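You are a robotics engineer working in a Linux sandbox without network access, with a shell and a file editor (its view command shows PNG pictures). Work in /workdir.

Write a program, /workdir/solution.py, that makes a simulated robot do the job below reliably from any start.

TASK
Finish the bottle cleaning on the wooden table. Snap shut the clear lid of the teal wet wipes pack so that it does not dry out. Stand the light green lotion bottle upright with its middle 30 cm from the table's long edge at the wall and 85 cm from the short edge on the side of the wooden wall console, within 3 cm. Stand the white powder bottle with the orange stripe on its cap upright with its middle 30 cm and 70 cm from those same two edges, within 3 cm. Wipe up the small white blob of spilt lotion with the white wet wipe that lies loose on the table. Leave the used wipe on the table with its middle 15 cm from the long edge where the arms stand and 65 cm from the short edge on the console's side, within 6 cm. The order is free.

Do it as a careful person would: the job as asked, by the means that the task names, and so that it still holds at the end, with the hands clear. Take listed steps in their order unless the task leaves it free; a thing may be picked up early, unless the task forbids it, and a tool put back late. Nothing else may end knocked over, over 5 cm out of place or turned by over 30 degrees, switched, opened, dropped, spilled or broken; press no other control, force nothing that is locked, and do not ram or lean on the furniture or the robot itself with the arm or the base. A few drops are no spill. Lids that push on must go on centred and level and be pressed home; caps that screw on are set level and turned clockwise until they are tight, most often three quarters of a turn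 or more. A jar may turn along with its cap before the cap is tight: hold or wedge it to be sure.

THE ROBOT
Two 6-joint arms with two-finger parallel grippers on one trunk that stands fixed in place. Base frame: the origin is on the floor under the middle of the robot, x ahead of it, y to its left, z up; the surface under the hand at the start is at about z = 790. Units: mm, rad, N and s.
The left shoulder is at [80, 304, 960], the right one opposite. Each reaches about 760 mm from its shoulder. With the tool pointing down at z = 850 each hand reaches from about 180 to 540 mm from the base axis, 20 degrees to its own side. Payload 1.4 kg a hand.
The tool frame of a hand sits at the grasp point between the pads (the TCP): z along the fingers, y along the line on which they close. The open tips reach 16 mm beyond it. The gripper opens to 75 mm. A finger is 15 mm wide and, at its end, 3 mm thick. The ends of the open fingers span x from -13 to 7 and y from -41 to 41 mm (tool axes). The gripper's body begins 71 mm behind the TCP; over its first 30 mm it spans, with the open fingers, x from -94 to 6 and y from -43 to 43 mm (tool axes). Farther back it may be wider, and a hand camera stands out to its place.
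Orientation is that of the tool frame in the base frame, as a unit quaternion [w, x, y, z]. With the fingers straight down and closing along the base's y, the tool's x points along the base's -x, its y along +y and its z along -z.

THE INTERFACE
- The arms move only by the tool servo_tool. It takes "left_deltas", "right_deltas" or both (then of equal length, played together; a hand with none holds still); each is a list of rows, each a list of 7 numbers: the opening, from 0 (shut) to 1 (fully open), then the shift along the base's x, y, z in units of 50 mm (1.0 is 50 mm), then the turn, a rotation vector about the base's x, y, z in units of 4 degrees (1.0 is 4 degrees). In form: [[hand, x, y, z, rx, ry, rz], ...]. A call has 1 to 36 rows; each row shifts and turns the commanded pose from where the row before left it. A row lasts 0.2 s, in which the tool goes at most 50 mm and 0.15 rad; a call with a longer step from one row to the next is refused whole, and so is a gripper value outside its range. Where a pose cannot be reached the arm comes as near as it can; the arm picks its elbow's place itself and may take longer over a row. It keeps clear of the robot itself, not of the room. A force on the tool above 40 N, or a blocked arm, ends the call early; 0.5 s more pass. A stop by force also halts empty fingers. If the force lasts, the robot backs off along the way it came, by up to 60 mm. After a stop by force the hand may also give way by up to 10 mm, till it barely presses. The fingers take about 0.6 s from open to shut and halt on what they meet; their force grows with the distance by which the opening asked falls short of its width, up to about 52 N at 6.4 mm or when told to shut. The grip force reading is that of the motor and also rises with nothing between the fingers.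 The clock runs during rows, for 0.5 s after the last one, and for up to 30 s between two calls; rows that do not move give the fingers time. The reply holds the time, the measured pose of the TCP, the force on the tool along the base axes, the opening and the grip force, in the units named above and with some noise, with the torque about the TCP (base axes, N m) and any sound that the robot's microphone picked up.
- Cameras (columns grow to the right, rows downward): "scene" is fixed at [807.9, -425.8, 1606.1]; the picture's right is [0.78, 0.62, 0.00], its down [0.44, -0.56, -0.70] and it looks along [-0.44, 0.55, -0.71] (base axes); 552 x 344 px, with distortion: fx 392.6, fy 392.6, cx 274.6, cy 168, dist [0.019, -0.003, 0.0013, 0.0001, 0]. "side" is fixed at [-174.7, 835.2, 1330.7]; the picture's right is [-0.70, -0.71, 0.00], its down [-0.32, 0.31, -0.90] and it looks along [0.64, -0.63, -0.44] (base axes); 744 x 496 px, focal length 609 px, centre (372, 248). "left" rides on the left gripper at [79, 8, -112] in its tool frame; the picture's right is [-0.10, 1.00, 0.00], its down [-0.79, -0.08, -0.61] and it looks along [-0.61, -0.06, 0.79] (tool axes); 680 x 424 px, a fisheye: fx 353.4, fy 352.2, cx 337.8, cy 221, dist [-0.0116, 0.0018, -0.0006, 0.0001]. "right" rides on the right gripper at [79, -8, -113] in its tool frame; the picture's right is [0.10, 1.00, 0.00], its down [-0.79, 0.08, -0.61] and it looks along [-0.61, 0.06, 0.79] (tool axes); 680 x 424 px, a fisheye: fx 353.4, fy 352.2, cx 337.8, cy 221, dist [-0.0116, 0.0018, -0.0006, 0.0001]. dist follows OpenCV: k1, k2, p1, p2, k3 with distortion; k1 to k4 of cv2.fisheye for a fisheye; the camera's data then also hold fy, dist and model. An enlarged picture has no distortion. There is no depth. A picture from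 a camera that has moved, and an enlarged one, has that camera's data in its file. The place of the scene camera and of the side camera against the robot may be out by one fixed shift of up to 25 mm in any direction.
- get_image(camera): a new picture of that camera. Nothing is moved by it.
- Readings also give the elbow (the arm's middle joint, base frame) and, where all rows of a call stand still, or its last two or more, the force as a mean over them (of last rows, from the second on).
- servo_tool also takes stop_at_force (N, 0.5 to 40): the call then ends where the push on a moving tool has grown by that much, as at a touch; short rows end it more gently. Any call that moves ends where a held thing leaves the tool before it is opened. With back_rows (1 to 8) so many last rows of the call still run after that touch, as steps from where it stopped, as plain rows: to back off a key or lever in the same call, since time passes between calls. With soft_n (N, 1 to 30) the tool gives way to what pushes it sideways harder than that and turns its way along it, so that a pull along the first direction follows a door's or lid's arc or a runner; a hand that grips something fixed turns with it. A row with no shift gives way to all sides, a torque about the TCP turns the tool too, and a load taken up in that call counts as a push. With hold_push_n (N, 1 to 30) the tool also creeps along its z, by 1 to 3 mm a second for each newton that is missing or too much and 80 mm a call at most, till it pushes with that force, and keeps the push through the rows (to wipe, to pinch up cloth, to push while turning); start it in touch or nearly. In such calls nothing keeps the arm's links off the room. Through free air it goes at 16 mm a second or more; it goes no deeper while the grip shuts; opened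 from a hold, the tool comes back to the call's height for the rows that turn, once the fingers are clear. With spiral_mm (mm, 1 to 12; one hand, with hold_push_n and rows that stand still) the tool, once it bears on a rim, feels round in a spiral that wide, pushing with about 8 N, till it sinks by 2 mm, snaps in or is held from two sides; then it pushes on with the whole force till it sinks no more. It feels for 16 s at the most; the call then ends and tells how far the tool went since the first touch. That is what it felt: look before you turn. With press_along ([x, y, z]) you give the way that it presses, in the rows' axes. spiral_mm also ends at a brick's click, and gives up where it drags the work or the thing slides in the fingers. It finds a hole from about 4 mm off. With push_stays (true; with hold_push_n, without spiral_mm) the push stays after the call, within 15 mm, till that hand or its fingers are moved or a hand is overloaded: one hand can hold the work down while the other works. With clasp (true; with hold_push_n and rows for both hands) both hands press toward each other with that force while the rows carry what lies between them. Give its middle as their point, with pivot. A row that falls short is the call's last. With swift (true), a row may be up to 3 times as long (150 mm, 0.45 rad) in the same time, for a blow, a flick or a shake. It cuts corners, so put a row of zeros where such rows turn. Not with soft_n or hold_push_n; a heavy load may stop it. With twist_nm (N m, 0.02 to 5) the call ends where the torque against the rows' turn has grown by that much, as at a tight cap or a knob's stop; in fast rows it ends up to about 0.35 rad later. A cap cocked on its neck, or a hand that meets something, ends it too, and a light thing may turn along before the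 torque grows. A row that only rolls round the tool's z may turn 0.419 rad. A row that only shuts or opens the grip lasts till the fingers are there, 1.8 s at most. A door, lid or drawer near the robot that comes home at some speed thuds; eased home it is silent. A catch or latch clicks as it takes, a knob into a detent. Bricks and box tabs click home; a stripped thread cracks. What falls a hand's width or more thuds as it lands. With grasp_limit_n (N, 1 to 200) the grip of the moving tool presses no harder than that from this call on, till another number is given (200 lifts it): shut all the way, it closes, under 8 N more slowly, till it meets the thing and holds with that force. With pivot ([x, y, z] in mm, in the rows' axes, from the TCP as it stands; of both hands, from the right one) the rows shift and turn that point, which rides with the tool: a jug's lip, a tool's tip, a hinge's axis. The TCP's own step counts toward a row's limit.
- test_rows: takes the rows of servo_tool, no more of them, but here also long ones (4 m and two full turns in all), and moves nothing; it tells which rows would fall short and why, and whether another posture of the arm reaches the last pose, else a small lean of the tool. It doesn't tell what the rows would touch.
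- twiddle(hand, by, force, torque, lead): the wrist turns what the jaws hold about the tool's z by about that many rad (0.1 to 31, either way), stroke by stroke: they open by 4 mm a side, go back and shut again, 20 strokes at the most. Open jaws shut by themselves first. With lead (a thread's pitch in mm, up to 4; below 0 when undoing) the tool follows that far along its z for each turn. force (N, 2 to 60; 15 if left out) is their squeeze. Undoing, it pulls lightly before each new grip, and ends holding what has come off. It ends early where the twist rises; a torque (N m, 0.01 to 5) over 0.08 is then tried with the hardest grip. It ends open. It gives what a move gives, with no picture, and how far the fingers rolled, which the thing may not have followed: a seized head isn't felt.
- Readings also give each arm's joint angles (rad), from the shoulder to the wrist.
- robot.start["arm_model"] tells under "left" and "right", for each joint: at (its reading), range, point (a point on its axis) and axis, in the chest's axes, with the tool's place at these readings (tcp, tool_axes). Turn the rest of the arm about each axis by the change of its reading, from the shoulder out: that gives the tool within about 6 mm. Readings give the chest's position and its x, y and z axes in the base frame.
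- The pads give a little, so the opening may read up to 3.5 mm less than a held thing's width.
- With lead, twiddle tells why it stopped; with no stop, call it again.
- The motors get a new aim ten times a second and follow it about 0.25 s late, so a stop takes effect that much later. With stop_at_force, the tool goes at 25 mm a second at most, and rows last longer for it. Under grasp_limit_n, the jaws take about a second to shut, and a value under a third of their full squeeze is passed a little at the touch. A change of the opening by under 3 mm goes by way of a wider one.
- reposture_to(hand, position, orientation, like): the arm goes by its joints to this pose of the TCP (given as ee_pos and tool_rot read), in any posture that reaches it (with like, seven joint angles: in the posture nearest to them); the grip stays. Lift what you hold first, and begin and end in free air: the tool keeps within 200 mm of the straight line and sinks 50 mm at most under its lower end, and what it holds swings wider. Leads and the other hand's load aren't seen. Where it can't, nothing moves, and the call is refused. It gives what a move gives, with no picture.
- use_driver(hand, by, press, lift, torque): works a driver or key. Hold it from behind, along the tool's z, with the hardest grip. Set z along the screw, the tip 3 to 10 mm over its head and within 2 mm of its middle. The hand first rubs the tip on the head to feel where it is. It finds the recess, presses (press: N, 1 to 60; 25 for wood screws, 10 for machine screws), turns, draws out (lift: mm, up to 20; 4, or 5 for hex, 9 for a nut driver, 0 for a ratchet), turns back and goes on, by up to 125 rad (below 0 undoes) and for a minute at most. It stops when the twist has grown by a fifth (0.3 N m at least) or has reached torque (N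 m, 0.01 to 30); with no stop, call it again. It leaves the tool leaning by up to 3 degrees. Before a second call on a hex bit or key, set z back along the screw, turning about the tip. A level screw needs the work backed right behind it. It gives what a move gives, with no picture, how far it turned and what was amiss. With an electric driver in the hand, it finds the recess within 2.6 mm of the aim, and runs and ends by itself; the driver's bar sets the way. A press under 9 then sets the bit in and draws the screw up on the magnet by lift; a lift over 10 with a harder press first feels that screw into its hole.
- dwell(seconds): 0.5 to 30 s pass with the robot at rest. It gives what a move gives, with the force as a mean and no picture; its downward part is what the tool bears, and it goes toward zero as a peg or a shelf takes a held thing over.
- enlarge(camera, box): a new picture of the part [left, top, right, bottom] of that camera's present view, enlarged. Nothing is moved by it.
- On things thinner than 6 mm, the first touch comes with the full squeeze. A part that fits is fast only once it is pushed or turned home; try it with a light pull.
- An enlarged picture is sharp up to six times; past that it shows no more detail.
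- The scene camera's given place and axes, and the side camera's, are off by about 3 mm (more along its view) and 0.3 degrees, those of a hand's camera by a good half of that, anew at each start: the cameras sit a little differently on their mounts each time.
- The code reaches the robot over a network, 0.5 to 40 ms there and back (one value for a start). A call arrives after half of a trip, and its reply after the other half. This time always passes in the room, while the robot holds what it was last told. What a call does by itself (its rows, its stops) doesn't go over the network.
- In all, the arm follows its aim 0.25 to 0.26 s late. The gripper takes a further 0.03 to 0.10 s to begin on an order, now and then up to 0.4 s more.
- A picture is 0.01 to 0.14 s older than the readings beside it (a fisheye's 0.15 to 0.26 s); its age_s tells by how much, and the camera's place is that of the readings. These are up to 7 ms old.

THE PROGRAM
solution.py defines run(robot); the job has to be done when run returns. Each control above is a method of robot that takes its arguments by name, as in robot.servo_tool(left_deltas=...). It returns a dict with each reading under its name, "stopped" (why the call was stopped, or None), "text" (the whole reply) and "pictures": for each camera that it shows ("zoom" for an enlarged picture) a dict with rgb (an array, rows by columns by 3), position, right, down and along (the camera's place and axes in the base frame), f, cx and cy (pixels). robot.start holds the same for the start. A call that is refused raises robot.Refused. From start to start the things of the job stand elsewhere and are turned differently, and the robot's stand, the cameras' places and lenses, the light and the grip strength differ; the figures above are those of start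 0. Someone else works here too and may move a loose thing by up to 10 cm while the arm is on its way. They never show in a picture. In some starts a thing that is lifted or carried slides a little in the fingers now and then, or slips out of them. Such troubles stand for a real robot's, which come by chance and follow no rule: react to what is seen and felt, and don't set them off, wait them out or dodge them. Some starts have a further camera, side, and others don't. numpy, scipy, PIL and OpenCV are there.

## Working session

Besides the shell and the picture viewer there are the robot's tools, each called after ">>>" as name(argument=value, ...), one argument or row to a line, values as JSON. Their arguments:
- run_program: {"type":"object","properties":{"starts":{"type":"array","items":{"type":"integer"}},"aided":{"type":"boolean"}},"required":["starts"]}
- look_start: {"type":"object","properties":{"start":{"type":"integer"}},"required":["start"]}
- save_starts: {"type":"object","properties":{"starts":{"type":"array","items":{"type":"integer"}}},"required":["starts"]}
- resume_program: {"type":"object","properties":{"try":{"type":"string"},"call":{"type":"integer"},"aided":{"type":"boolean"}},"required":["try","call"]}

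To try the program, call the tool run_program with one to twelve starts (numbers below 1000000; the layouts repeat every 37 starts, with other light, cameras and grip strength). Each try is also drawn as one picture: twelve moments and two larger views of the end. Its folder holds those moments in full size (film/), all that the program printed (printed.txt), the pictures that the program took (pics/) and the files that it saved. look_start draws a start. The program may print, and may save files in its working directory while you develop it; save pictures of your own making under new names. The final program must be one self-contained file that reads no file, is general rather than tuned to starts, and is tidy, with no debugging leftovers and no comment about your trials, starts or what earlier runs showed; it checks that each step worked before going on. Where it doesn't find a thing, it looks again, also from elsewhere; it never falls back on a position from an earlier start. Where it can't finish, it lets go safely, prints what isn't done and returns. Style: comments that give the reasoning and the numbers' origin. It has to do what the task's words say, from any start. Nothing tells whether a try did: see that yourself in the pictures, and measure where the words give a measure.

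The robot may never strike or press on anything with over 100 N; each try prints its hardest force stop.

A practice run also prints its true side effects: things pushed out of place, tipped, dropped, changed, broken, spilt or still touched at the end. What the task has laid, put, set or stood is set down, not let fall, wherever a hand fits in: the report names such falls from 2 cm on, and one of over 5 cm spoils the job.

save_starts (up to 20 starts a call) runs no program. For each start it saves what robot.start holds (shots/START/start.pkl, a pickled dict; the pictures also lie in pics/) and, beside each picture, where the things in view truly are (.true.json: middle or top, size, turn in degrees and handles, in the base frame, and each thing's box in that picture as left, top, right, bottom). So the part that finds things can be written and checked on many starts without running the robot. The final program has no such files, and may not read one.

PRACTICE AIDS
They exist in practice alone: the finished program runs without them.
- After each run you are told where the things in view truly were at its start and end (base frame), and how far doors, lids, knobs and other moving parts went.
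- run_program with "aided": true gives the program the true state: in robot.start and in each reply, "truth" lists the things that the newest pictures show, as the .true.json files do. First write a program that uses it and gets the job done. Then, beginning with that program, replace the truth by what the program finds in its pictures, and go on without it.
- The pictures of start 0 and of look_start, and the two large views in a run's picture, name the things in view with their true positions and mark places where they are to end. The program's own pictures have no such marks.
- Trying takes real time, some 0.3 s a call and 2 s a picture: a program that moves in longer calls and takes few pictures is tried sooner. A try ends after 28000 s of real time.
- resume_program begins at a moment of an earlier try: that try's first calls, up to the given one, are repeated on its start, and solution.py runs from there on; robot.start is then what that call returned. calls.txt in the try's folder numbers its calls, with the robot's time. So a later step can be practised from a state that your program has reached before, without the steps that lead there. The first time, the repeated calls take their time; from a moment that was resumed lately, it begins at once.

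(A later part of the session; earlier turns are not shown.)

>>> run_program(
  starts=[2001,2002,2003,2004,2005,2006,2007,2008],
  aided=true,
)

```text
start 2001: the program ran to its end; ended at 532 s after 298 calls; force stops 0; side effects: none; picture: runs/027_start2001/film.png
truly, at the start (base frame, mm): wipes lid middle [489.0, -321.0, 845.0], turned to 163.2 degrees (shut 0.0, open 172.0); lotion bottle middle [291.0, 506.0, 877.0], turned -90.0 degrees; wooden table top [650.0, 300.0, 790.0], turned -90.0 degrees; powder bottle middle [434.0, 539.0, 863.0], turned -90.0 degrees; wet wipe middle [374.0, -16.0, 794.0], its own corners [[313.0, 9.0, 793.0], [433.0, -4.0, 790.0], [438.0, 36.0, 790.0], [328.0, 25.0, 790.0]], 49% lying open; flip lid middle [291.0, 506.0, 969.0], turned to -0.0 degrees (shut 0.0, open 150.0); wet wipes pack middle [497.0, -258.0, 812.0], turned -7.0 degrees; bottle cap middle [434.0, 539.0, 940.0], turned -90.0 degrees
truly, at the end (base frame, mm): wipes lid middle [497.0, -257.0, 837.0], turned to -0.0 degrees (shut 0.0, open 172.0); lotion bottle middle [741.0, 398.0, 877.0], turned -173.0 degrees; wooden table top [650.0, 300.0, 790.0], turned -90.0 degrees; powder bottle middle [743.0, 253.0, 863.0], turned 174.0 degrees; wet wipe middle [407.0, 199.0, 800.0], its own corners [[369.0, 224.0, 790.0], [449.0, 203.0, 790.0], [427.0, 224.0, 790.0], [389.0, 232.0, 790.0]], 17% lying open; wet wipes pack middle [497.0, -258.0, 812.0], turned -7.0 degrees
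truly, parts that move: wipes lid turns from 0 (shut) to 172 (open) degrees: 163.2 at the start, -0 to 163.2 on the way, -0 at the end; flip lid turns from 0 (shut) to 150 (open) degrees: -0 at the start, -0 to -0 on the way, -0 at the end
injected slip
Done.

start 2002: the program ran to its end; ended at 710 s after 408 calls; force stops 0; side effects: none; picture: runs/027_start2002/film.png
truly, at the start (base frame, mm): wipes lid middle [439.0, -421.0, 845.0], turned to 163.2 degrees (shut 0.0, open 172.0); lotion bottle middle [417.0, 176.0, 877.0], turned -90.0 degrees; wooden table top [600.0, 200.0, 790.0], turned -90.0 degrees; powder bottle middle [570.0, 173.0, 863.0], turned -90.0 degrees; wet wipe middle [324.0, -116.0, 794.0], its own corners [[263.0, -91.0, 793.0], [383.0, -104.0, 790.0], [388.0, -64.0, 790.0], [278.0, -75.0, 790.0]], 49% lying open; flip lid middle [417.0, 176.0, 969.0], turned to -0.0 degrees (shut 0.0, open 150.0); bottle cap middle [570.0, 173.0, 940.0], turned -90.0 degrees; wet wipes pack middle [447.0, -358.0, 812.0], turned -7.0 degrees
truly, at the end (base frame, mm): wipes lid middle [447.0, -357.0, 837.0], turned to -0.0 degrees (shut 0.0, open 172.0); lotion bottle middle [693.0, 302.0, 877.0], turned -19.0 degrees; wooden table top [600.0, 200.0, 790.0], turned -90.0 degrees; powder bottle middle [699.0, 153.0, 863.0], turned -39.0 degrees; wet wipe middle [347.0, 106.0, 797.0], its own corners [[296.0, 117.0, 790.0], [371.0, 106.0, 790.0], [386.0, 128.0, 790.0], [327.0, 132.0, 790.0]], 25% lying open; wet wipes pack middle [447.0, -358.0, 812.0], turned -7.0 degrees; flip lid middle [693.0, 301.0, 969.0], turned to -0.0 degrees (shut 0.0, open 150.0)
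truly, parts that move: wipes lid turns from 0 (shut) to 172 (open) degrees: 163.2 at the start, -0 to 163.2 on the way, -0 at the end; flip lid turns from 0 (shut) to 150 (open) degrees: -0 at the start, -0 to 0.6 on the way, -0 at the end
injected slip
the left arm stopped (out of reach)
Not done: the spilt lotion is not wiped up

start 2003: the program ran to its end; ended at 678 s after 401 calls; force stops 0; side effects: none; picture: runs/027_start2003/film.png
truly, at the start (base frame, mm): wipes lid middle [439.0, -271.0, 845.0], turned to 163.2 degrees (shut 0.0, open 172.0); lotion bottle middle [357.0, 494.0, 877.0], turned -90.0 degrees; wooden table top [600.0, 350.0, 790.0], turned -90.0 degrees; powder bottle middle [438.0, 473.0, 863.0], turned -90.0 degrees; wet wipe middle [324.0, 34.0, 794.0], its own corners [[263.0, 59.0, 793.0], [383.0, 46.0, 790.0], [388.0, 86.0, 790.0], [278.0, 75.0, 790.0]], 49% lying open; wet wipes pack middle [447.0, -208.0, 812.0], turned -7.0 degrees; flip lid middle [357.0, 494.0, 969.0], turned to -0.0 degrees (shut 0.0, open 150.0); bottle cap middle [438.0, 473.0, 940.0], turned -90.0 degrees
truly, at the end (base frame, mm): wipes lid middle [447.0, -207.0, 837.0], turned to -0.0 degrees (shut 0.0, open 172.0); lotion bottle middle [697.0, 449.0, 877.0], turned -142.0 degrees; wooden table top [600.0, 350.0, 790.0], turned -90.0 degrees; powder bottle middle [696.0, 302.0, 863.0], turned -163.0 degrees; wet wipe middle [344.0, 251.0, 802.0], its own corners [[323.0, 274.0, 790.0], [388.0, 243.0, 796.0], [406.0, 253.0, 790.0], [328.0, 277.0, 790.0]], 17% lying open; wet wipes pack middle [447.0, -208.0, 812.0], turned -7.0 degrees; flip lid middle [697.0, 449.0, 969.0], turned to -0.0 degrees (shut 0.0, open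 150.0)
truly, parts that move: wipes lid turns from 0 (shut) to 172 (open) degrees: 163.2 at the start, -0 to 163.2 on the way, -0 at the end; flip lid turns from 0 (shut) to 150 (open) degrees: -0 at the start, -0 to -0 on the way, -0 at the end
injected slip
the left arm stopped (out of reach)
the left arm cannot reach that far
Not done: the spilt lotion is not wiped up

start 2004: the program ran to its end; ended at 732 s after 457 calls; force stops 0; side effects: none; picture: runs/027_start2004/film.png
truly, at the start (base frame, mm): wipes lid middle [489.0, -471.0, 845.0], turned to 163.2 degrees (shut 0.0, open 172.0); lotion bottle middle [432.0, 195.0, 877.0], turned -90.0 degrees; wooden table top [650.0, 150.0, 790.0], turned -90.0 degrees; powder bottle middle [515.0, 295.0, 863.0], turned -90.0 degrees; wet wipe middle [374.0, -166.0, 794.0], its own corners [[313.0, -141.0, 793.0], [433.0, -154.0, 790.0], [438.0, -114.0, 790.0], [328.0, -125.0, 790.0]], 49% lying open; flip lid middle [432.0, 195.0, 969.0], turned to -0.0 degrees (shut 0.0, open 150.0); wet wipes pack middle [497.0, -408.0, 812.0], turned -7.0 degrees; bottle cap middle [515.0, 295.0, 940.0], turned -90.0 degrees
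truly, at the end (base frame, mm): wipes lid middle [497.0, -407.0, 837.0], turned to -0.0 degrees (shut 0.0, open 172.0); lotion bottle middle [744.0, 248.0, 877.0], turned 10.0 degrees; wooden table top [650.0, 150.0, 790.0], turned -90.0 degrees; powder bottle middle [746.0, 102.0, 863.0], turned -16.0 degrees; wet wipe middle [409.0, 51.0, 800.0], its own corners [[364.0, 33.0, 796.0], [434.0, 63.0, 790.0], [404.0, 66.0, 793.0], [383.0, 33.0, 790.0]], 17% lying open; wet wipes pack middle [497.0, -408.0, 812.0], turned -7.0 degrees
truly, parts that move: wipes lid turns from 0 (shut) to 172 (open) degrees: 163.2 at the start, -0 to 163.2 on the way, -0 at the end; flip lid turns from 0 (shut) to 150 (open) degrees: -0 at the start, -0 to 0.3 on the way, -0 at the end
injected slip
the left arm stopped (out of reach)
the right arm stopped (stopped in row 4 (right hand): the held thing left the tool; the commanded pose is now the measured one)
Not done: the spilt lotion is not wiped up

start 2005: the program ran to its end; ended at 690 s after 408 calls; force stops 0; side effects: none; picture: runs/027_start2005/film.png
truly, at the start (base frame, mm): wipes lid middle [439.0, -471.0, 845.0], turned to 163.2 degrees (shut 0.0, open 172.0); lotion bottle middle [425.0, 343.0, 877.0], turned -90.0 degrees; wooden table top [600.0, 150.0, 790.0], turned -90.0 degrees; powder bottle middle [592.0, 370.0, 863.0], turned -90.0 degrees; wet wipe middle [324.0, -166.0, 794.0], its own corners [[263.0, -141.0, 793.0], [383.0, -154.0, 790.0], [388.0, -114.0, 790.0], [278.0, -125.0, 790.0]], 49% lying open; wet wipes pack middle [447.0, -408.0, 812.0], turned -7.0 degrees; flip lid middle [425.0, 343.0, 969.0], turned to -0.0 degrees (shut 0.0, open 150.0)
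truly, at the end (base frame, mm): wipes lid middle [447.0, -407.0, 837.0], turned to -0.0 degrees (shut 0.0, open 172.0); lotion bottle middle [698.0, 252.0, 877.0], turned 161.0 degrees; wooden table top [600.0, 150.0, 790.0], turned -90.0 degrees; powder bottle middle [694.0, 98.0, 863.0], turned 168.0 degrees; wet wipe middle [355.0, 50.0, 799.0], its own corners [[314.0, 44.0, 790.0], [387.0, 69.0, 790.0], [344.0, 80.0, 790.0], [322.0, 39.0, 790.0]], 20% lying open; wet wipes pack middle [447.0, -408.0, 812.0], turned -7.0 degrees
truly, parts that move: wipes lid turns from 0 (shut) to 172 (open) degrees: 163.2 at the start, -0 to 163.2 on the way, -0 at the end; flip lid turns from 0 (shut) to 150 (open) degrees: -0 at the start, -0 to 0.2 on the way, -0 at the end
injected slip
the left arm stopped (out of reach)
Done.

start 2006: the program ran to its end; ended at 665 s after 386 calls; force stops 0; side effects: none; picture: runs/027_start2006/film.png
truly, at the start (base frame, mm): wipes lid middle [439.0, -471.0, 845.0], turned to 163.2 degrees (shut 0.0, open 172.0); lotion bottle middle [460.0, 242.0, 877.0], turned -90.0 degrees; wooden table top [600.0, 150.0, 790.0], turned -90.0 degrees; powder bottle middle [580.0, 223.0, 863.0], turned -90.0 degrees; wet wipe middle [324.0, -166.0, 794.0], its own corners [[263.0, -141.0, 793.0], [383.0, -154.0, 790.0], [388.0, -114.0, 790.0], [278.0, -125.0, 790.0]], 49% lying open; flip lid middle [460.0, 242.0, 969.0], turned to -0.0 degrees (shut 0.0, open 150.0); wet wipes pack middle [447.0, -408.0, 812.0], turned -7.0 degrees; bottle cap middle [580.0, 223.0, 940.0], turned -90.0 degrees
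truly, at the end (base frame, mm): wipes lid middle [447.0, -407.0, 837.0], turned to -0.0 degrees (shut 0.0, open 172.0); lotion bottle middle [701.0, 244.0, 877.0], turned -9.0 degrees; wooden table top [600.0, 150.0, 790.0], turned -90.0 degrees; powder bottle middle [697.0, 97.0, 863.0], turned 9.0 degrees; wet wipe middle [326.0, 48.0, 802.0], its own corners [[309.0, 74.0, 790.0], [345.0, 51.0, 791.0], [368.0, 70.0, 790.0], [308.0, 69.0, 791.0]], 15% lying open; wet wipes pack middle [447.0, -408.0, 812.0], turned -7.0 degrees
truly, parts that move: wipes lid turns from 0 (shut) to 172 (open) degrees: 163.2 at the start, -0 to 163.2 on the way, -0 at the end; flip lid turns from 0 (shut) to 150 (open) degrees: -0 at the start, -0 to -0 on the way, -0 at the end
injected slip
the left arm stopped (out of reach)
Done.

start 2007: the program ran to its end; ended at 726 s after 442 calls; force stops 0; side effects: none; picture: runs/027_start2007/film.png
truly, at the start (base frame, mm): wipes lid middle [439.0, -371.0, 845.0], turned to 163.2 degrees (shut 0.0, open 172.0); lotion bottle middle [357.0, 353.0, 877.0], turned -90.0 degrees; wooden table top [600.0, 250.0, 790.0], turned -90.0 degrees; powder bottle middle [404.0, 247.0, 863.0], turned -90.0 degrees; wet wipe middle [324.0, -66.0, 794.0], its own corners [[263.0, -41.0, 793.0], [383.0, -54.0, 790.0], [388.0, -14.0, 790.0], [278.0, -25.0, 790.0]], 49% lying open; bottle cap middle [404.0, 247.0, 940.0], turned -90.0 degrees; flip lid middle [357.0, 353.0, 969.0], turned to -0.0 degrees (shut 0.0, open 150.0); wet wipes pack middle [447.0, -308.0, 812.0], turned -7.0 degrees
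truly, at the end (base frame, mm): wipes lid middle [447.0, -307.0, 837.0], turned to -0.0 degrees (shut 0.0, open 172.0); lotion bottle middle [700.0, 349.0, 877.0], turned 178.0 degrees; wooden table top [600.0, 250.0, 790.0], turned -90.0 degrees; powder bottle middle [696.0, 203.0, 863.0], turned 172.0 degrees; wet wipe middle [355.0, 149.0, 801.0], its own corners [[337.0, 182.0, 790.0], [392.0, 125.0, 790.0], [395.0, 148.0, 790.0], [338.0, 179.0, 795.0]], 19% lying open; wet wipes pack middle [447.0, -308.0, 812.0], turned -7.0 degrees; flip lid middle [700.0, 349.0, 969.0], turned to -0.0 degrees (shut 0.0, open 150.0)
truly, parts that move: wipes lid turns from 0 (shut) to 172 (open) degrees: 163.2 at the start, -0 to 163.2 on the way, -0 at the end; flip lid turns from 0 (shut) to 150 (open) degrees: -0 at the start, -0 to -0 on the way, -0 at the end
injected slip
the left arm stopped (out of reach)
the left arm stopped (stopped in row 4 (left hand): the held thing left the tool; the commanded pose is now the measured one)
Not done: the spilt lotion is not wiped up

start 2008: the program ran to its end; ended at 711 s after 414 calls; force stops 0; side effects: none; picture: runs/027_start2008/film.png
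truly, at the start (base frame, mm): wipes lid middle [439.0, -371.0, 845.0], turned to 163.2 degrees (shut 0.0, open 172.0); lotion bottle middle [353.0, 464.0, 877.0], turned -90.0 degrees; wooden table top [600.0, 250.0, 790.0], turned -90.0 degrees; powder bottle middle [388.0, 359.0, 863.0], turned -90.0 degrees; wet wipe middle [324.0, -66.0, 794.0], its own corners [[263.0, -41.0, 793.0], [383.0, -54.0, 790.0], [388.0, -14.0, 790.0], [278.0, -25.0, 790.0]], 49% lying open; wet wipes pack middle [447.0, -308.0, 812.0], turned -7.0 degrees; bottle cap middle [388.0, 359.0, 940.0], turned -90.0 degrees; flip lid middle [353.0, 464.0, 969.0], turned to -0.0 degrees (shut 0.0, open 150.0)
truly, at the end (base frame, mm): wipes lid middle [447.0, -307.0, 837.0], turned to -0.0 degrees (shut 0.0, open 172.0); lotion bottle middle [697.0, 351.0, 877.0], turned 178.0 degrees; wooden table top [600.0, 250.0, 790.0], turned -90.0 degrees; powder bottle middle [697.0, 201.0, 863.0], turned 173.0 degrees; wet wipe middle [344.0, 155.0, 800.0], its own corners [[307.0, 171.0, 790.0], [368.0, 155.0, 790.0], [386.0, 178.0, 790.0], [318.0, 176.0, 790.0]], 21% lying open; wet wipes pack middle [447.0, -308.0, 812.0], turned -7.0 degrees; flip lid middle [697.0, 352.0, 969.0], turned to -0.0 degrees (shut 0.0, open 150.0)
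truly, parts that move: wipes lid turns from 0 (shut) to 172 (open) degrees: 163.2 at the start, -0 to 163.2 on the way, -0 at the end; flip lid turns from 0 (shut) to 150 (open) degrees: -0 at the start, -0 to -0 on the way, -0 at the end
injected slip
Not done: the spilt lotion is not wiped up
```

```bash
cd /workdir && cp dev/clean_026.py solution.py && md5sum solution.py dev/clean_026.py && wc -l solution.py && ls runs | tail -20 && cat build.sh
```

```text
70de2c90eca90f8544e1a285eb74bce2  solution.py
70de2c90eca90f8544e1a285eb74bce2  dev/clean_026.py
1675 solution.py
026_start25405
026_start270062
026_start277607
026_start371100
026_start453019
026_start497531
026_start55387
026_start607681
026_start646522
026_start775135
026_start777950
026_start942387
027_start2001
027_start2002
027_start2003
027_start2004
027_start2005
027_start2006
027_start2007
027_start2008
#!/bin/bash
# ./build.sh            final program;   ./build.sh dev/expN.py   experiment with logging (the real run() becomes main())
cd /workdir
if [ -z "$1" ]; then cat src/*.py | grep -v 'self.debug' > solution.py; else (cat src/*.py | sed 's/^def run(robot)/def main(robot)/'; cat "$@" dev/wrap.py) > solution.py; fi
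python3 -m py_compile solution.py && wc -l solution.py
```

```bash
cd /workdir && for d in runs/027_*; do echo "=== $d"; grep -E 'DROP|spill |!!|reach|Not done|Done|left the' $d/dev.txt | cut -c1-220 | head -30; done
```

```text
=== runs/027_start2001
[136 235s]    > left hand out of reach, approached as far as the arm can: row 1 (row 1: the arm can't take that pose from this posture; short by 0.0 mm and 0.087 rad)
DROP powder bottle
[136 235s] !! carry injected slip
DROP wipe 0.0
[250 427s] spill False [-11.3   0.5] [4, 5, 11, 55] 0.0
[268 470s] spill False [ 39.7 -14.8] [60] 0.0
[286 515s] spill True [ 39.7 -14.8] [] 0.0
=== runs/027_start2002
DROP lotion bottle
[145 247s] !! carry injected slip
[147 250s]    > left hand out of reach, approached as far as the arm can: row 1 (row 1: the arm can't take that pose from this posture; short by 0.0 mm and 0.052 rad)
DROP wipe 0.0
[225 403s] spill False [-30.6  66.6] [13, 1327] 0.0
[243 446s] spill False [-86.1  54.5] [11, 79] 0.0
=== runs/027_start2003
DROP powder bottle
[129 215s] !! carry injected slip
DROP wipe 0.2
[294 482s] spill False [-11.1 -10.5] [7, 12, 13, 62] 0.0
[312 522s] spill False [ 14.2 -32.8] [13, 316] 0.0
[329 562s] spill False [ 40.7 -29.2] [4, 9, 559] 0.0
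=== runs/027_start2004
DROP lotion bottle
[105 174s] !! carry injected slip
DROP wipe 0.2
[155 244s]    > stopped in row 4 (right hand): the held thing left the tool; the commanded pose is now the measured one
[191 305s] spill False [-44.1  30.1] [5, 18, 779, 804] 0.0
[211 349s] spill False [  4.8 -27.2] [24, 130, 1849] 0.0
[232 391s] spill False [ 15.7 -43. ] [35, 50, 102, 170] 0.0
=== runs/027_start2005
DROP lotion bottle
[142 237s] !! carry injected slip
DROP wipe 0.0
[232 395s] spill True [0. 0.] [] 0.0
=== runs/027_start2006
DROP powder bottle
[106 182s] !! carry injected slip
DROP wipe 0.0
[176 298s] spill False [-5.8 -8.1] [4, 9, 10, 66] 0.0
[195 341s] spill False [33.2 15.2] [3, 4] 0.0
[213 383s] spill True [33.2 15.2] [] 0.0
=== runs/027_start2007
DROP powder bottle
[107 180s] !! carry injected slip
DROP wipe 0.0
[161 250s]    > stopped in row 4 (left hand): the held thing left the tool; the commanded pose is now the measured one
[202 313s] spill False [-57.4  67.9] [49, 70, 73, 142] 0.0
[220 352s] spill False [-97.7  93. ] [20, 23, 44, 63] 0.075
[237 389s] spill False [14.8 25.1] [64] 0.149
=== runs/027_start2008
DROP powder bottle
[104 178s] !! carry injected slip
DROP wipe 0.0
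[263 444s] spill False [ 0.  64.4] [10, 12, 13, 964] 0.0
[281 488s] spill False [-15.3 125.8] [8, 11, 18, 905] 0.0
```

```bash
cd /workdir && for d in runs/023_*; do echo "=== $d"; grep -E 'DROP|spill |!!|reach|Not done|Done|left the' $d/dev.txt | cut -c1-200 | head -12; done; wc -l src/*.py; cat dev/exp13.py
```

```text
=== runs/023_start374
[184 316s] spill False [28.1 13. ] [3, 15] 0.0
[203 361s] spill True [28.1 13. ] [] 0.0
=== runs/023_start413
[190 326s] spill False [-10.  -16.4] [7, 14, 40] 0.0
[211 370s] spill False [12.7 29.9] [10] 0.0
[230 412s] spill True [12.7 29.9] [] 0.0
=== runs/023_start452
[184 337s] spill False [ 12.  -29.5] [578] 0.0
[204 383s] spill False [  3.3 -66.8] [6, 410] 0.0
[225 428s] spill False [-65.5 -85.3] [4] 0.0
[244 469s] spill True [-65.5 -85.3] [] 0.0
=== runs/023_start491
[176 309s] spill False [-36.4 -21.8] [8, 10, 28, 783] 0.0
[196 356s] spill False [ 1.  10.4] [14, 15, 78] 0.0
[217 403s] spill True [ 1.  10.4] [] 0.0
=== runs/023_start529
[130 229s]    > left hand out of reach, approached as far as the arm can: row 1 (row 1: the arm can't take that pose from this posture; short by 0.0 mm and 0.087 rad)
[176 316s] spill False [ 24.6 -27.9] [5, 13, 32, 403] 0.0
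[195 359s] spill False [-1.5 10.5] [7, 7, 81] 0.0
[216 402s] spill False [-28.1  43.9] [5] 0.0
[234 445s] spill True [-28.1  43.9] [] 0.0
=== runs/023_start567
[194 335s] spill False [ -6.7 -12.2] [26] 0.0
[215 380s] spill True [ -6.7 -12.2] [] 0.0
=== runs/023_start605
[176 304s] spill False [ 32.4 -28.7] [14, 15, 19, 241] 0.0
[193 345s] spill False [-47.3  -7. ] [5, 6, 7, 32] 0.0
[213 389s] spill True [-47.3  -7. ] [] 0.0
=== runs/023_start644
[193 334s] spill False [ -4.4 -31.2] [13, 32, 845] 0.0
[210 375s] spill False [-59.9  -0.8] [7, 248] 0.0
[228 414s] spill False [-65.1 -29. ] [11] 0.0
[249 457s] spill True [-65.1 -29. ] [] 0.0
=== runs/023_start683
[187 320s] spill False [-32.9  -8.4] [457] 0.0
[205 362s] spill False [-60.4  38.6] [531] 0.004
[225 406s] spill False [-114.9   35.6] [8] 0.014
[249 455s] spill True [-114.9   35.6] [] 0.0
=== runs/023_start721
[149 246s]    > left hand out of reach, approached as far as the arm can: row 1 (row 1: the arm can't take that pose from this posture; short by 0.0 mm and 0.052 rad)
[186 311s] spill False [-35.8  39.4] [110, 337] 0.0
[204 353s] spill False [27.1 16.6] [29] 0.0
[225 400s] spill True [27.1 16.6] [] 0.0
=== runs/023_start759
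[189 327s] spill False [  9.6 -19.2] [8, 442] 0.0
[210 372s] spill False [29.4 37.4] [343] 0.0
[231 417s] spill False [-13.6   3.6] [39] 0.0
[249 461s] spill True [-13.6   3.6] [] 0.0
=== runs/023_start797
[169 307s] spill False [-68.   -5.6] [10, 358] 0.0
[187 348s] spill False [-102.8   44. ] [9, 10, 18, 624] 0.0
[205 387s] spill False [-143.   100.5] [6, 9, 40, 792] 0.0
[223 426s] spill False [-79.8  28.9] [3, 5, 23, 37] 0.049
[241 467s] spill False [-49.2 -26.3] [8, 8] 0.028
[259 509s] spill True [-49.2 -26.3] [] 0.009
   77 src/10_head.py
   98 src/20_arm.py
  237 src/30_vision.py
  126 src/40_hand.py
  108 src/45_world.py
  122 src/50_rig.py
  283 src/60_things.py
  122 src/70_work.py
  179 src/75_find.py
  328 src/80_job.py
 1680 total


_exp10 = experiment
def experiment(robot):
    """fault injection: let go of one bottle while carrying it and of the wipe once"""
    global MOST_RUBS
    MOST_RUBS = 3
    k = int(abs(robot.start['pictures']['scene']['position'][0]) * 10)
    state = dict(bottles=0, brings=0); dbg('variant', k % 2, k % 3)
    carry, bring = Job.carry, Job.bring_wipe
    def carry2(job, bottle, hand, legs):
        state['bottles'] += 1
        if state['bottles'] != 1 + k % 2: return carry(job, bottle, hand, legs)
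        carry(job, bottle, hand, [legs[0][:25]])
        hand.hold(5, opening=0.85); dbg('DROP', bottle.name)
        hand.resume(); hand.opening = 0; raise Trouble('injected slip')
    def bring2(job, hand, posture):
        state['brings'] += 1
        if state['brings'] != (1, 1, 2)[k % 3]: return bring(job, hand, posture)
        if k % 3 == 1:      # over the spill
            bring(job, hand, posture)
        else:               # half way
            bring(job, hand, (hand.arm.inverse(hand.arm.forward(hand.target)[0] + UP * 68, hand.arm.forward(hand.target)[1]) + posture) / 2)
        hand.hold(6, opening=0.6); hand.hold(3); hand.hold(5, opening=0); dbg('DROP wipe', hand.width)
        return bring(job, hand, posture)
    Job.carry, Job.bring_wipe = carry2, bring2
    _exp10(robot)
```

```bash
cd /workdir && ls src; cat src/*wip*.py 2>/dev/null | head -500
```

```text
10_head.py
20_arm.py
30_vision.py
40_hand.py
45_world.py
50_rig.py
60_things.py
70_work.py
75_find.py
80_job.py
```

```bash
cd /workdir && sed -n 1,420p solution.py
```

```text
"""Finish the bottle cleaning: shut the wipes pack, stand both bottles, wipe up the lotion.

The scene camera and the arms' readings are out by up to 25 mm and 6 degrees, so the
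program first calibrates them against each other on the table's wood grain.  From then on
all positions are in that one calibrated frame.  It finds the table's edges, which give the
goals, and the things; it looks again before each touch, in case something has been moved,
and after it, to see that it worked.  Units: mm, rad, N.
"""
from contextlib import suppress
from functools import cached_property

import cv2
import numpy as np
from scipy.spatial.transform import Rotation

TABLE_Z = 790.0                      # the table top; all cameras are calibrated onto this plane
UP = np.array([0.0, 0.0, 1.0])
DEG = np.pi / 180


class Trouble(Exception):
    """A step did not work out."""


def rot(vector):
    return Rotation.from_rotvec(vector).as_matrix()


def rotvec(matrix):
    return Rotation.from_matrix(matrix).as_rotvec()


def turn(axis, angle):
    """Rotation matrices about base axis 0, 1 or 2, for an array of angles."""
    angle = np.asarray(angle, float)
    i, j = (axis + 1) % 3, (axis + 2) % 3
    out = np.zeros(angle.shape + (3, 3))
    out[..., axis, axis] = 1
    out[..., i, i] = out[..., j, j] = np.cos(angle)
    out[..., j, i] = np.sin(angle)
    out[..., i, j] = -np.sin(angle)
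    return out


def apply(matrix, vector):
    return (matrix @ np.asarray(vector, float)[..., None])[..., 0]


def norm(vector):
    return np.linalg.norm(vector, axis=-1)


def unit(vector):
    return vector / np.maximum(norm(vector), 1e-9)[..., None]


def wrap(angle, period=2 * np.pi):
    return (angle + period / 2) % period - period / 2


def grid(*axes):
    """All combinations of the given values, one per row."""
    return np.stack(np.meshgrid(*axes, indexing="ij"), -1).reshape(-1, len(axes))


def plane(low, high, step, height=0.0):
    """A 2-D array of points that cover a rectangle, at a height above the table."""
    xs, ys = (np.arange(a, b, step, dtype=float) for a, b in zip(low, high))
    return grid(xs, ys, [TABLE_Z + height]).reshape(len(xs), len(ys), 3)


FINGERS_DOWN = np.diag([-1.0, 1.0, -1.0])


def aim(heading, pitch, lean=0.0):
    """Tool orientation: fingers along a heading, pitched below the level, then leaned about it."""
    return turn(2, heading) @ turn(0, lean) @ turn(1, np.asarray(pitch) - np.pi / 2) @ FINGERS_DOWN


# ---------------------------------------------------------------- arm geometry

JOINTS = [0, 1, 3, 4, 5, 6]          # the readings' third joint is fixed
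SQUARE = np.array([0, 0, 1, 1, 1, 0]) * np.pi / 2   # upper arm up, forearm ahead, fingers down
# Give of the links under their weight, unseen by the motors (rad per N m), and the link
# masses that go with it; both fitted to hand-camera poses.
SAG = np.array([0, 0.04, 0.02, 0.35, 0.7, 0]) * DEG
MASSES = (1.4, 1.0, 0.7, 0.8)


class Arm:
    """Kinematics of one arm for whole arrays of postures, nominal and calibrated."""

    def __init__(self, start, name):
        model = start["arm_model"][name]
        self.sign = 1 if name == "left" else -1        # the arms are mirror images
        self.limits = np.array(model["range"])[JOINTS]
        # Turn the given model to the square posture and read the link lengths off it.
        points = np.array(model["point"])[JOINTS].tolist() + [model["tcp"]]
        points, axes = np.array(points), np.array(model["axis"])[JOINTS]
        for j, angle in enumerate(SQUARE - np.array(model["at"])[JOINTS]):
            step = rot(axes[j] / norm(axes[j]) * angle)
            points[j + 1:] = (points[j + 1:] - points[j]) @ step.T + points[j]
            axes[j + 1:] = axes[j + 1:] @ step.T
        points += start["chest position"]
        wrist = np.array([points[3, 0], points[3, 1], points[4, 2]])
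        self.base = np.array([points[0, 0], points[0, 1], points[1, 2]])
        self.links = np.diff([self.base, *points[1:4], wrist], axis=0) * [1, 0, 1]
        self.hand = FINGERS_DOWN @ (points[6] - wrist)
        # Calibration: joint offsets, then shift and turn of the arm's base and of its camera.
        self.error = np.zeros(18)

    def nominal(self, q):
        """TCP, tool axes, joint centres and joint axes as the robot itself reckons them."""
        q = np.asarray(q, float)
        swing = turn(2, -self.sign * q[..., 0])
        pitches = np.cumsum(q[..., 1:4] - SQUARE[1:4], -1)
        frames = [swing] + [swing @ turn(1, pitches[..., j]) for j in range(3)]
        points = [np.broadcast_to(self.base, q.shape[:-1] + (3,))]
        for frame, link in zip(frames, self.links):
            points.append(points[-1] + frame @ link)
        tool = (frames[3] @ turn(0, self.sign * (q[..., 4] - SQUARE[4]))
                @ turn(2, self.sign * q[..., 5]) @ FINGERS_DOWN)
        axes = [-self.sign * swing[..., 2], *[swing[..., 1]] * 3,
                self.sign * frames[3][..., 0], -self.sign * tool[..., 2]]
        return (points[4] + tool @ self.hand, tool,
                np.stack(points + points[4:], -2), np.stack(axes, -2))

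    def torques(self, q, force):
        """Joint torques (N m) of a force on the TCP."""
        tcp, _, points, axes = self.nominal(q)
        return (np.cross(tcp[..., None, :] - points, force) * axes).sum(-1) / 1000

    def sag(self, q):
        tcp, tool, points, axes = self.nominal(q)
        centres = (points[..., 1:3, :].mean(-2), points[..., 2:4, :].mean(-2), points[..., 4, :],
                   tcp + tool @ [-44.0, 0, -110])
        torque = 0
        for centre, mass, carriers in zip(centres, MASSES, (2, 3, 4, 6)):
            lever = np.cross(centre[..., None, :] - points, -UP * mass * 9.81e-3)
            torque = torque + (lever * axes).sum(-1) * (np.arange(6) < carriers)
        return SAG * torque

    def forward(self, q):
        """Like nominal, but where the arm truly is at these joint readings."""
        tcp, tool, points, axes = self.nominal(q + self.error[:6] + self.sag(q))
        tilt, origin = rot(self.error[9:12]), self.base + self.error[6:9]
        return ((tcp - self.base) @ tilt.T + origin, tilt @ tool,
                (points - self.base) @ tilt.T + origin, axes @ tilt.T)

    def inverse(self, tcp, tool):
        """Joint readings that truly give a pose, elbow up; NaN where it is out of reach."""
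        tilt = rot(self.error[9:12])
        tool = tilt.T @ tool
        wrist = (tcp - self.base - self.error[6:9]) @ tilt - tool @ self.hand
        heading = np.arctan2(wrist[..., 1], wrist[..., 0])
        m = turn(2, -heading) @ tool @ FINGERS_DOWN
        pitch = np.arctan2(m[..., 0, 2], m[..., 2, 2])
        reach = apply(turn(2, -heading), wrist) - self.links[0] - turn(1, pitch) @ self.links[3]
        upper, fore, span = norm(self.links[1]), norm(self.links[2]), norm(reach)
        with np.errstate(invalid="ignore"):
            bend = np.arccos((span ** 2 - upper ** 2 - fore ** 2) / (2 * upper * fore))
        shoulder = (np.arctan2(reach[..., 0], reach[..., 2])
                    - np.arctan2(fore * np.sin(bend), upper + fore * np.cos(bend)))
        elbow = bend - np.arctan2(self.links[2, 0], self.links[2, 2])
        q = SQUARE + np.stack([-self.sign * heading, shoulder, elbow, wrap(pitch - shoulder - elbow),
                               self.sign * np.arcsin(np.clip(-m[..., 1, 2], -1, 1)),
                               self.sign * np.arctan2(m[..., 1, 0], m[..., 1, 1])], -1)
        return q - self.error[:6] - self.sag(q)

    def slack(self, q):
        """Angle left to the nearest joint stop or singularity; negative beyond it."""
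        low, high = self.limits.T.copy()
        low[2] = 0.5                                   # the arm is straight at 0.24, and twitches near it
        low[4], high[4] = low[4] + 0.06, high[4] - 0.06     # the wrist's axes line up at its stops
        return np.nan_to_num(np.minimum(q - low, high - q).min(-1), nan=-1.0)


# ---------------------------------------------------------------- pictures

WOOD, PALE, LIME, TEAL, MAT = np.eye(5)


class View:
    """A picture with its camera."""

    def __init__(self, picture):
        self.rgb = picture["rgb"]
        self.place = np.array(picture["position"], float)
        self.axes = rot(rotvec(np.array([picture[k] for k in ("right", "down", "along")]).T))
        self.focal = np.array([picture["f"], picture.get("fy", picture["f"])])
        self.centre = np.array([picture["cx"], picture["cy"]])
        self.model, self.dist = picture.get("model"), picture.get("dist")

    def at(self, place, axes):
        view = object.__new__(View)
        view.__dict__.update(self.__dict__, place=place, axes=axes)
        return view

    def moved(self, change):
        return self.at(self.place + change[:3], rot(change[3:]) @ self.axes)

    def project(self, points):
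        local = (np.asarray(points, float) - self.place) @ self.axes
        if self.model == "fisheye":
            radius = np.maximum(norm(local[..., :2]), 1e-9)
            angle = np.arctan2(radius, local[..., 2])
            angle = angle * np.polyval([*self.dist[::-1], 1], angle ** 2)
            flat = local[..., :2] * (angle / radius)[..., None]
        else:
            flat = local[..., :2] / np.maximum(local[..., 2:], 1e-3)
            if self.model == "radial":      # the tangential terms are under half a pixel
                k1, k2, _, _, k3 = self.dist
                flat = flat * np.polyval([k3, k2, k1, 1], np.minimum(norm(flat) ** 2, 4))[..., None]
        return flat * self.focal + self.centre

    def shows(self, pixels, border=2):
        size = np.array(self.rgb.shape[1::-1])
        return ((pixels >= border) & (pixels <= size - 1 - border)).all(-1)

    def without(self, shapes):
        """The view with convex shapes, given by points, blacked out; black counts as unseen."""
        view = self.at(self.place, self.axes)
        view.__dict__.pop("colours", None)
        view.rgb = self.rgb.copy()
        for points in shapes:
            ahead = points[(points - self.place) @ self.axes[:, 2] > 5]
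            if len(ahead):
                cv2.fillConvexPoly(view.rgb, cv2.convexHull(np.int32(np.clip(self.project(ahead), -9999, 9999))), 0)
        return view

    def fineness(self, points):
        """Length on the table (mm) that one pixel covers at these points."""
        return norm(points - self.place) ** 2 / (self.place[2] - TABLE_Z) / self.focal[0]

    @cached_property
    def colours(self):
        """A mask for each of the five colours, by ratios, which the light's strength leaves alone."""
        red, green, blue = np.moveaxis(blur(self.rgb.astype(np.float32), 1.0) + 2, 2, 0)
        total, hue = red + green + blue, (green - blue) / np.maximum(red - blue, 1)
        wood = (red - blue > 0.2 * total) & (hue > 0.3) & (hue < 0.8) & (total > 45)
        bright = green > 0.4 * (np.median(red[wood]) if wood.any() else 120)     # the fingers are darker
        # Measured (cool, cold): white and grey (0, 0), the lotion bottle (0.15, -0.35), the pack
        # (1, 0.2), the green mat (0.6, -0.5).
        cool, cold = np.log(green / red), np.log(blue / green)
        lime = (cool - cold > 0.33) & (cool > -0.08) & (cool < 0.4) & (cold < -0.15)
        pale = (np.abs(cool) < 0.3) & (np.abs(cold) < 0.4) & ~lime
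        teal = (cool > 0.3) & (cold > -0.1) & (cold < 0.45)
        masks = [wood, pale & bright & ~wood, lime & bright, teal & bright, (cool > 0.35) & (cold < -0.25)]
        return 255 * np.stack(masks, -1).astype(np.uint8)

    def sees(self, points):
        """The share of each colour in the direction of an array of points; none outside the picture."""
        pixels = self.project(points)
        return sample(self.colours, pixels.reshape(len(pixels), -1, 2)).reshape(points.shape[:-1] + (5,)) / 255


def blur(image, sigma):
    return cv2.GaussianBlur(image, (0, 0), sigma)


def shrink(mask, by):
    return cv2.erode(mask.astype(np.uint8), np.ones((2 * by + 1,) * 2, np.uint8))


def grow(mask, by):
    return cv2.dilate(mask.astype(np.uint8), np.ones((2 * by + 1,) * 2, np.uint8))


def sample(image, pixels):
    """Bilinear values of an image on a 2-D array of pixel positions."""
    return cv2.remap(image, np.clip(pixels, -9, 9999).astype(np.float32), None, cv2.INTER_LINEAR)


def islands(mask):
    """A mask of each connected part."""
    count, labels = cv2.connectedComponents(mask.astype(np.uint8))
    return (labels == label for label in range(1, count))


def whiteness(views, cells):
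    """How much bluer than the wood each table cell is, as a part of the wood's red; NaN if never seen.

    Whatever stands in the way is dark or else bluer than wood, so the least of all views is true.
    """
    least = np.full(cells.shape[:2], np.nan)
    for view in views:
        pixels = view.project(cells)
        rgb, wood = sample(blur(view.rgb.astype(np.float32), 0.8), pixels), view.sees(cells) @ WOOD > 0.5
        if wood.sum() > 300:
            red, _, blue = np.median(rgb[wood], 0)
            lit = (shrink(wood | (rgb[..., 0] > 0.5 * red), 1) > 0) & view.shows(pixels) & (view.fineness(cells) < 4)
            least[lit] = np.fmin(least, (rgb[..., 2] - blue) / red)[lit]
    return least


# ---------------------------------------------------------------- the wood grain as a landmark

CELL = 1.5                           # mm per cell of the table map, about one enlarged pixel
PATCH = 48                           # cells along a patch of grain that is matched as a whole


def table_flow(view, points):
    """How the table points under fixed pixels move when the camera shifts and turns."""
    ray = points - view.place
    drop = np.concatenate([np.broadcast_to(np.eye(2), (len(ray), 2, 2)),
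                           -(ray[:, :2] / ray[:, 2:])[..., None]], 2)
    return np.concatenate([drop, drop @ np.cross(np.eye(3), ray[:, None]).transpose(0, 2, 1)], 2)


class GrainMap:
    """The table's wood grain seen from above; a camera's true pose is found by matching it."""

    def __init__(self, views):
        self.cells = plane([100, -800], [1150, 900], CELL)     # all that the arms face
        self.grain = np.zeros(self.cells.shape[:2], np.float32)
        self.weight = np.zeros_like(self.grain)
        for view in views:
            self.add(view)

    @staticmethod
    def flatten(view, cells, coarsest):
        """Contrast-normalised grain on the cells, and where wood is seen finely enough."""
        pixels = view.project(cells)
        wood = sample(shrink(view.colours @ WOOD > 0, 2), pixels) > 0
        seen = np.float32(wood & view.shows(pixels) & (view.fineness(cells) < coarsest))
        light = sample(blur(np.log(view.rgb[..., :2].sum(2, dtype=np.float32) + 10), 0.6), pixels)

        def mean(image, sigma):
            return blur(image * seen, sigma) / (blur(seen, sigma) + 1e-4)

        grain = mean(light, 1) - mean(light, 5)
        return seen * grain / np.sqrt(mean(grain ** 2, 8) + 0.004 ** 2), seen

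    def add(self, view, coarsest=6.0):
        grain, seen = self.flatten(view, self.cells, coarsest)
        weight = blur(seen, 3) * seen
        self.grain = (self.grain * self.weight + grain * weight) / np.maximum(self.weight + weight, 1e-6)
        self.weight += weight

    def correlate(self, view, reach):
        """Patches of a view, and each one's correlation with the map over shifts of +-reach cells."""
        middle = ((view.place - self.cells[0, 0])[:2] / CELL).astype(int)
        top, left = np.maximum(middle - 330, 0)
        cells = self.cells[top:middle[0] + 330, left:middle[1] + 330]
        grain, seen = self.flatten(view, cells, 3.2)
        padded = np.pad(self.grain, reach)[top:, left:]
        points, scores = [], []
        for i, j in grid(*[np.arange(0, n - PATCH, 30) for n in seen.shape]):
            patch, mask = grain[i:i + PATCH, j:j + PATCH], seen[i:i + PATCH, j:j + PATCH]
            window = padded[i:i + PATCH + 2 * reach, j:j + PATCH + 2 * reach]
            if mask.mean() > 0.7 and window.any():
                energy = np.maximum(cv2.matchTemplate(window ** 2, mask, cv2.TM_CCORR), 0.4 * PATCH ** 2)
                scores.append(cv2.matchTemplate(window, patch, cv2.TM_CCORR)
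                              / np.sqrt(energy * (patch ** 2).sum()))
                points.append(cells[i:i + PATCH, j:j + PATCH].mean((0, 1)))
        return np.array(points), np.array(scores)

    @staticmethod
    def peaks(scores):
        """Shift, sharpness (2 x 2; low along the grain) and height of each correlation peak."""
        shifts, sharpness = [], []
        for score in scores:
            size = len(score)
            i, j = np.clip(np.unravel_index(score.argmax(), score.shape), 2, size - 3)
            s = score[i - 2:i + 3:2, j - 2:j + 3:2]
            slope = np.array([s[2, 1] - s[0, 1], s[1, 2] - s[1, 0]]) / 4
            mixed = (s[2, 2] + s[0, 0] - s[2, 0] - s[0, 2]) / 4
            bends, ways = np.linalg.eigh(-np.array([[s[2, 1] + s[0, 1] - 2 * s[1, 1], mixed],
                                                    [mixed, s[1, 2] + s[1, 0] - 2 * s[1, 1]]]) / 4)
            curve = ways * np.maximum(bends, 1e-3) @ ways.T
            shifts.append(np.array([i, j]) - size // 2 + np.clip(np.linalg.solve(curve, slope), -2, 2))
            sharpness.append(curve)
        return np.array(shifts) * CELL, np.array(sharpness) / CELL ** 2, scores.max((1, 2))

    def locate(self, view, shift, angle):
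        """Find a view that may be out by about this shift and angle.

        Returns it with its information matrix and the table points used, or None.
        """
        prior = np.diag(np.repeat([shift, angle], 3) ** -2.0)
        reach = int(min(70, (2 * shift + 900 * angle) / CELL + 6))
        points, scores = self.correlate(view, reach)
        if len(points) < 12:
            return None
        # Grain repeats, so single peaks may lie: try poses from triples and let all patches vote.
        flow = table_flow(view, points)
        shifts, _, heights = self.peaks(scores)
        triples = np.random.default_rng(0).choice(np.argsort(-heights)[:len(points) // 2 + 2], (3000, 3))
        square = np.einsum("nia,nib->nab", flow, flow) / 16
        pull = np.einsum("nia,ni->na", flow, shifts) / 16
        guesses = np.linalg.solve(square[triples].sum(1) + prior, pull[triples].sum(1)[..., None])[..., 0]
        index = np.rint(np.einsum("nia,ga->ign", flow, guesses) / CELL).astype(int) + reach
        widened = np.array([cv2.dilate(score, np.ones((5, 5), np.uint8)) for score in scores])
        votes = np.maximum(widened[(np.arange(len(points)), *np.clip(index, 0, 2 * reach))], 0) ** 2
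        view = view.moved(guesses[votes.sum(1).argmax()])
        for reach in (14, 8, 6):
            points, scores = self.correlate(view, reach)
            if len(points) < 12:
                return None
            flow = table_flow(view, points)
            shifts, sharpness, heights = self.peaks(scores)
            sharpness *= 30 * np.clip(heights - 0.35, 0, 1)[:, None, None]
            change = np.zeros(6)
            for scale in (9, 4, 2, 1, 1):
                miss = shifts - flow @ change
                misfit = np.einsum("ni,nij,nj->n", miss, sharpness, miss)
                weighted = np.einsum("n,nia,nij->naj", (1 + misfit / scale) ** -2, flow, sharpness)
                information = (weighted @ flow).sum(0) + prior
                change = np.linalg.solve(information, apply(weighted, shifts).sum(0))
            view = view.moved(change)
        agree = (heights > 0.5) & (misfit < 2)
        return (view, information, points[agree]) if agree.sum() >= max(12, 0.4 * len(points)) else None


# ---------------------------------------------------------------- moving an arm

# Both are estimated from the joints' readings against their commands.
LAG = np.array([0.17, 0.5, 0.42, 0.32, 0.35, 0.32]) * DEG    # by which friction holds each joint back
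STIFFNESS = np.array([80, 80, 80, 10, 10, 10])               # N m per rad of the joints' servos
MAX_ROWS, OPEN_WIDTH = 36, 75.0                              # from the task
```

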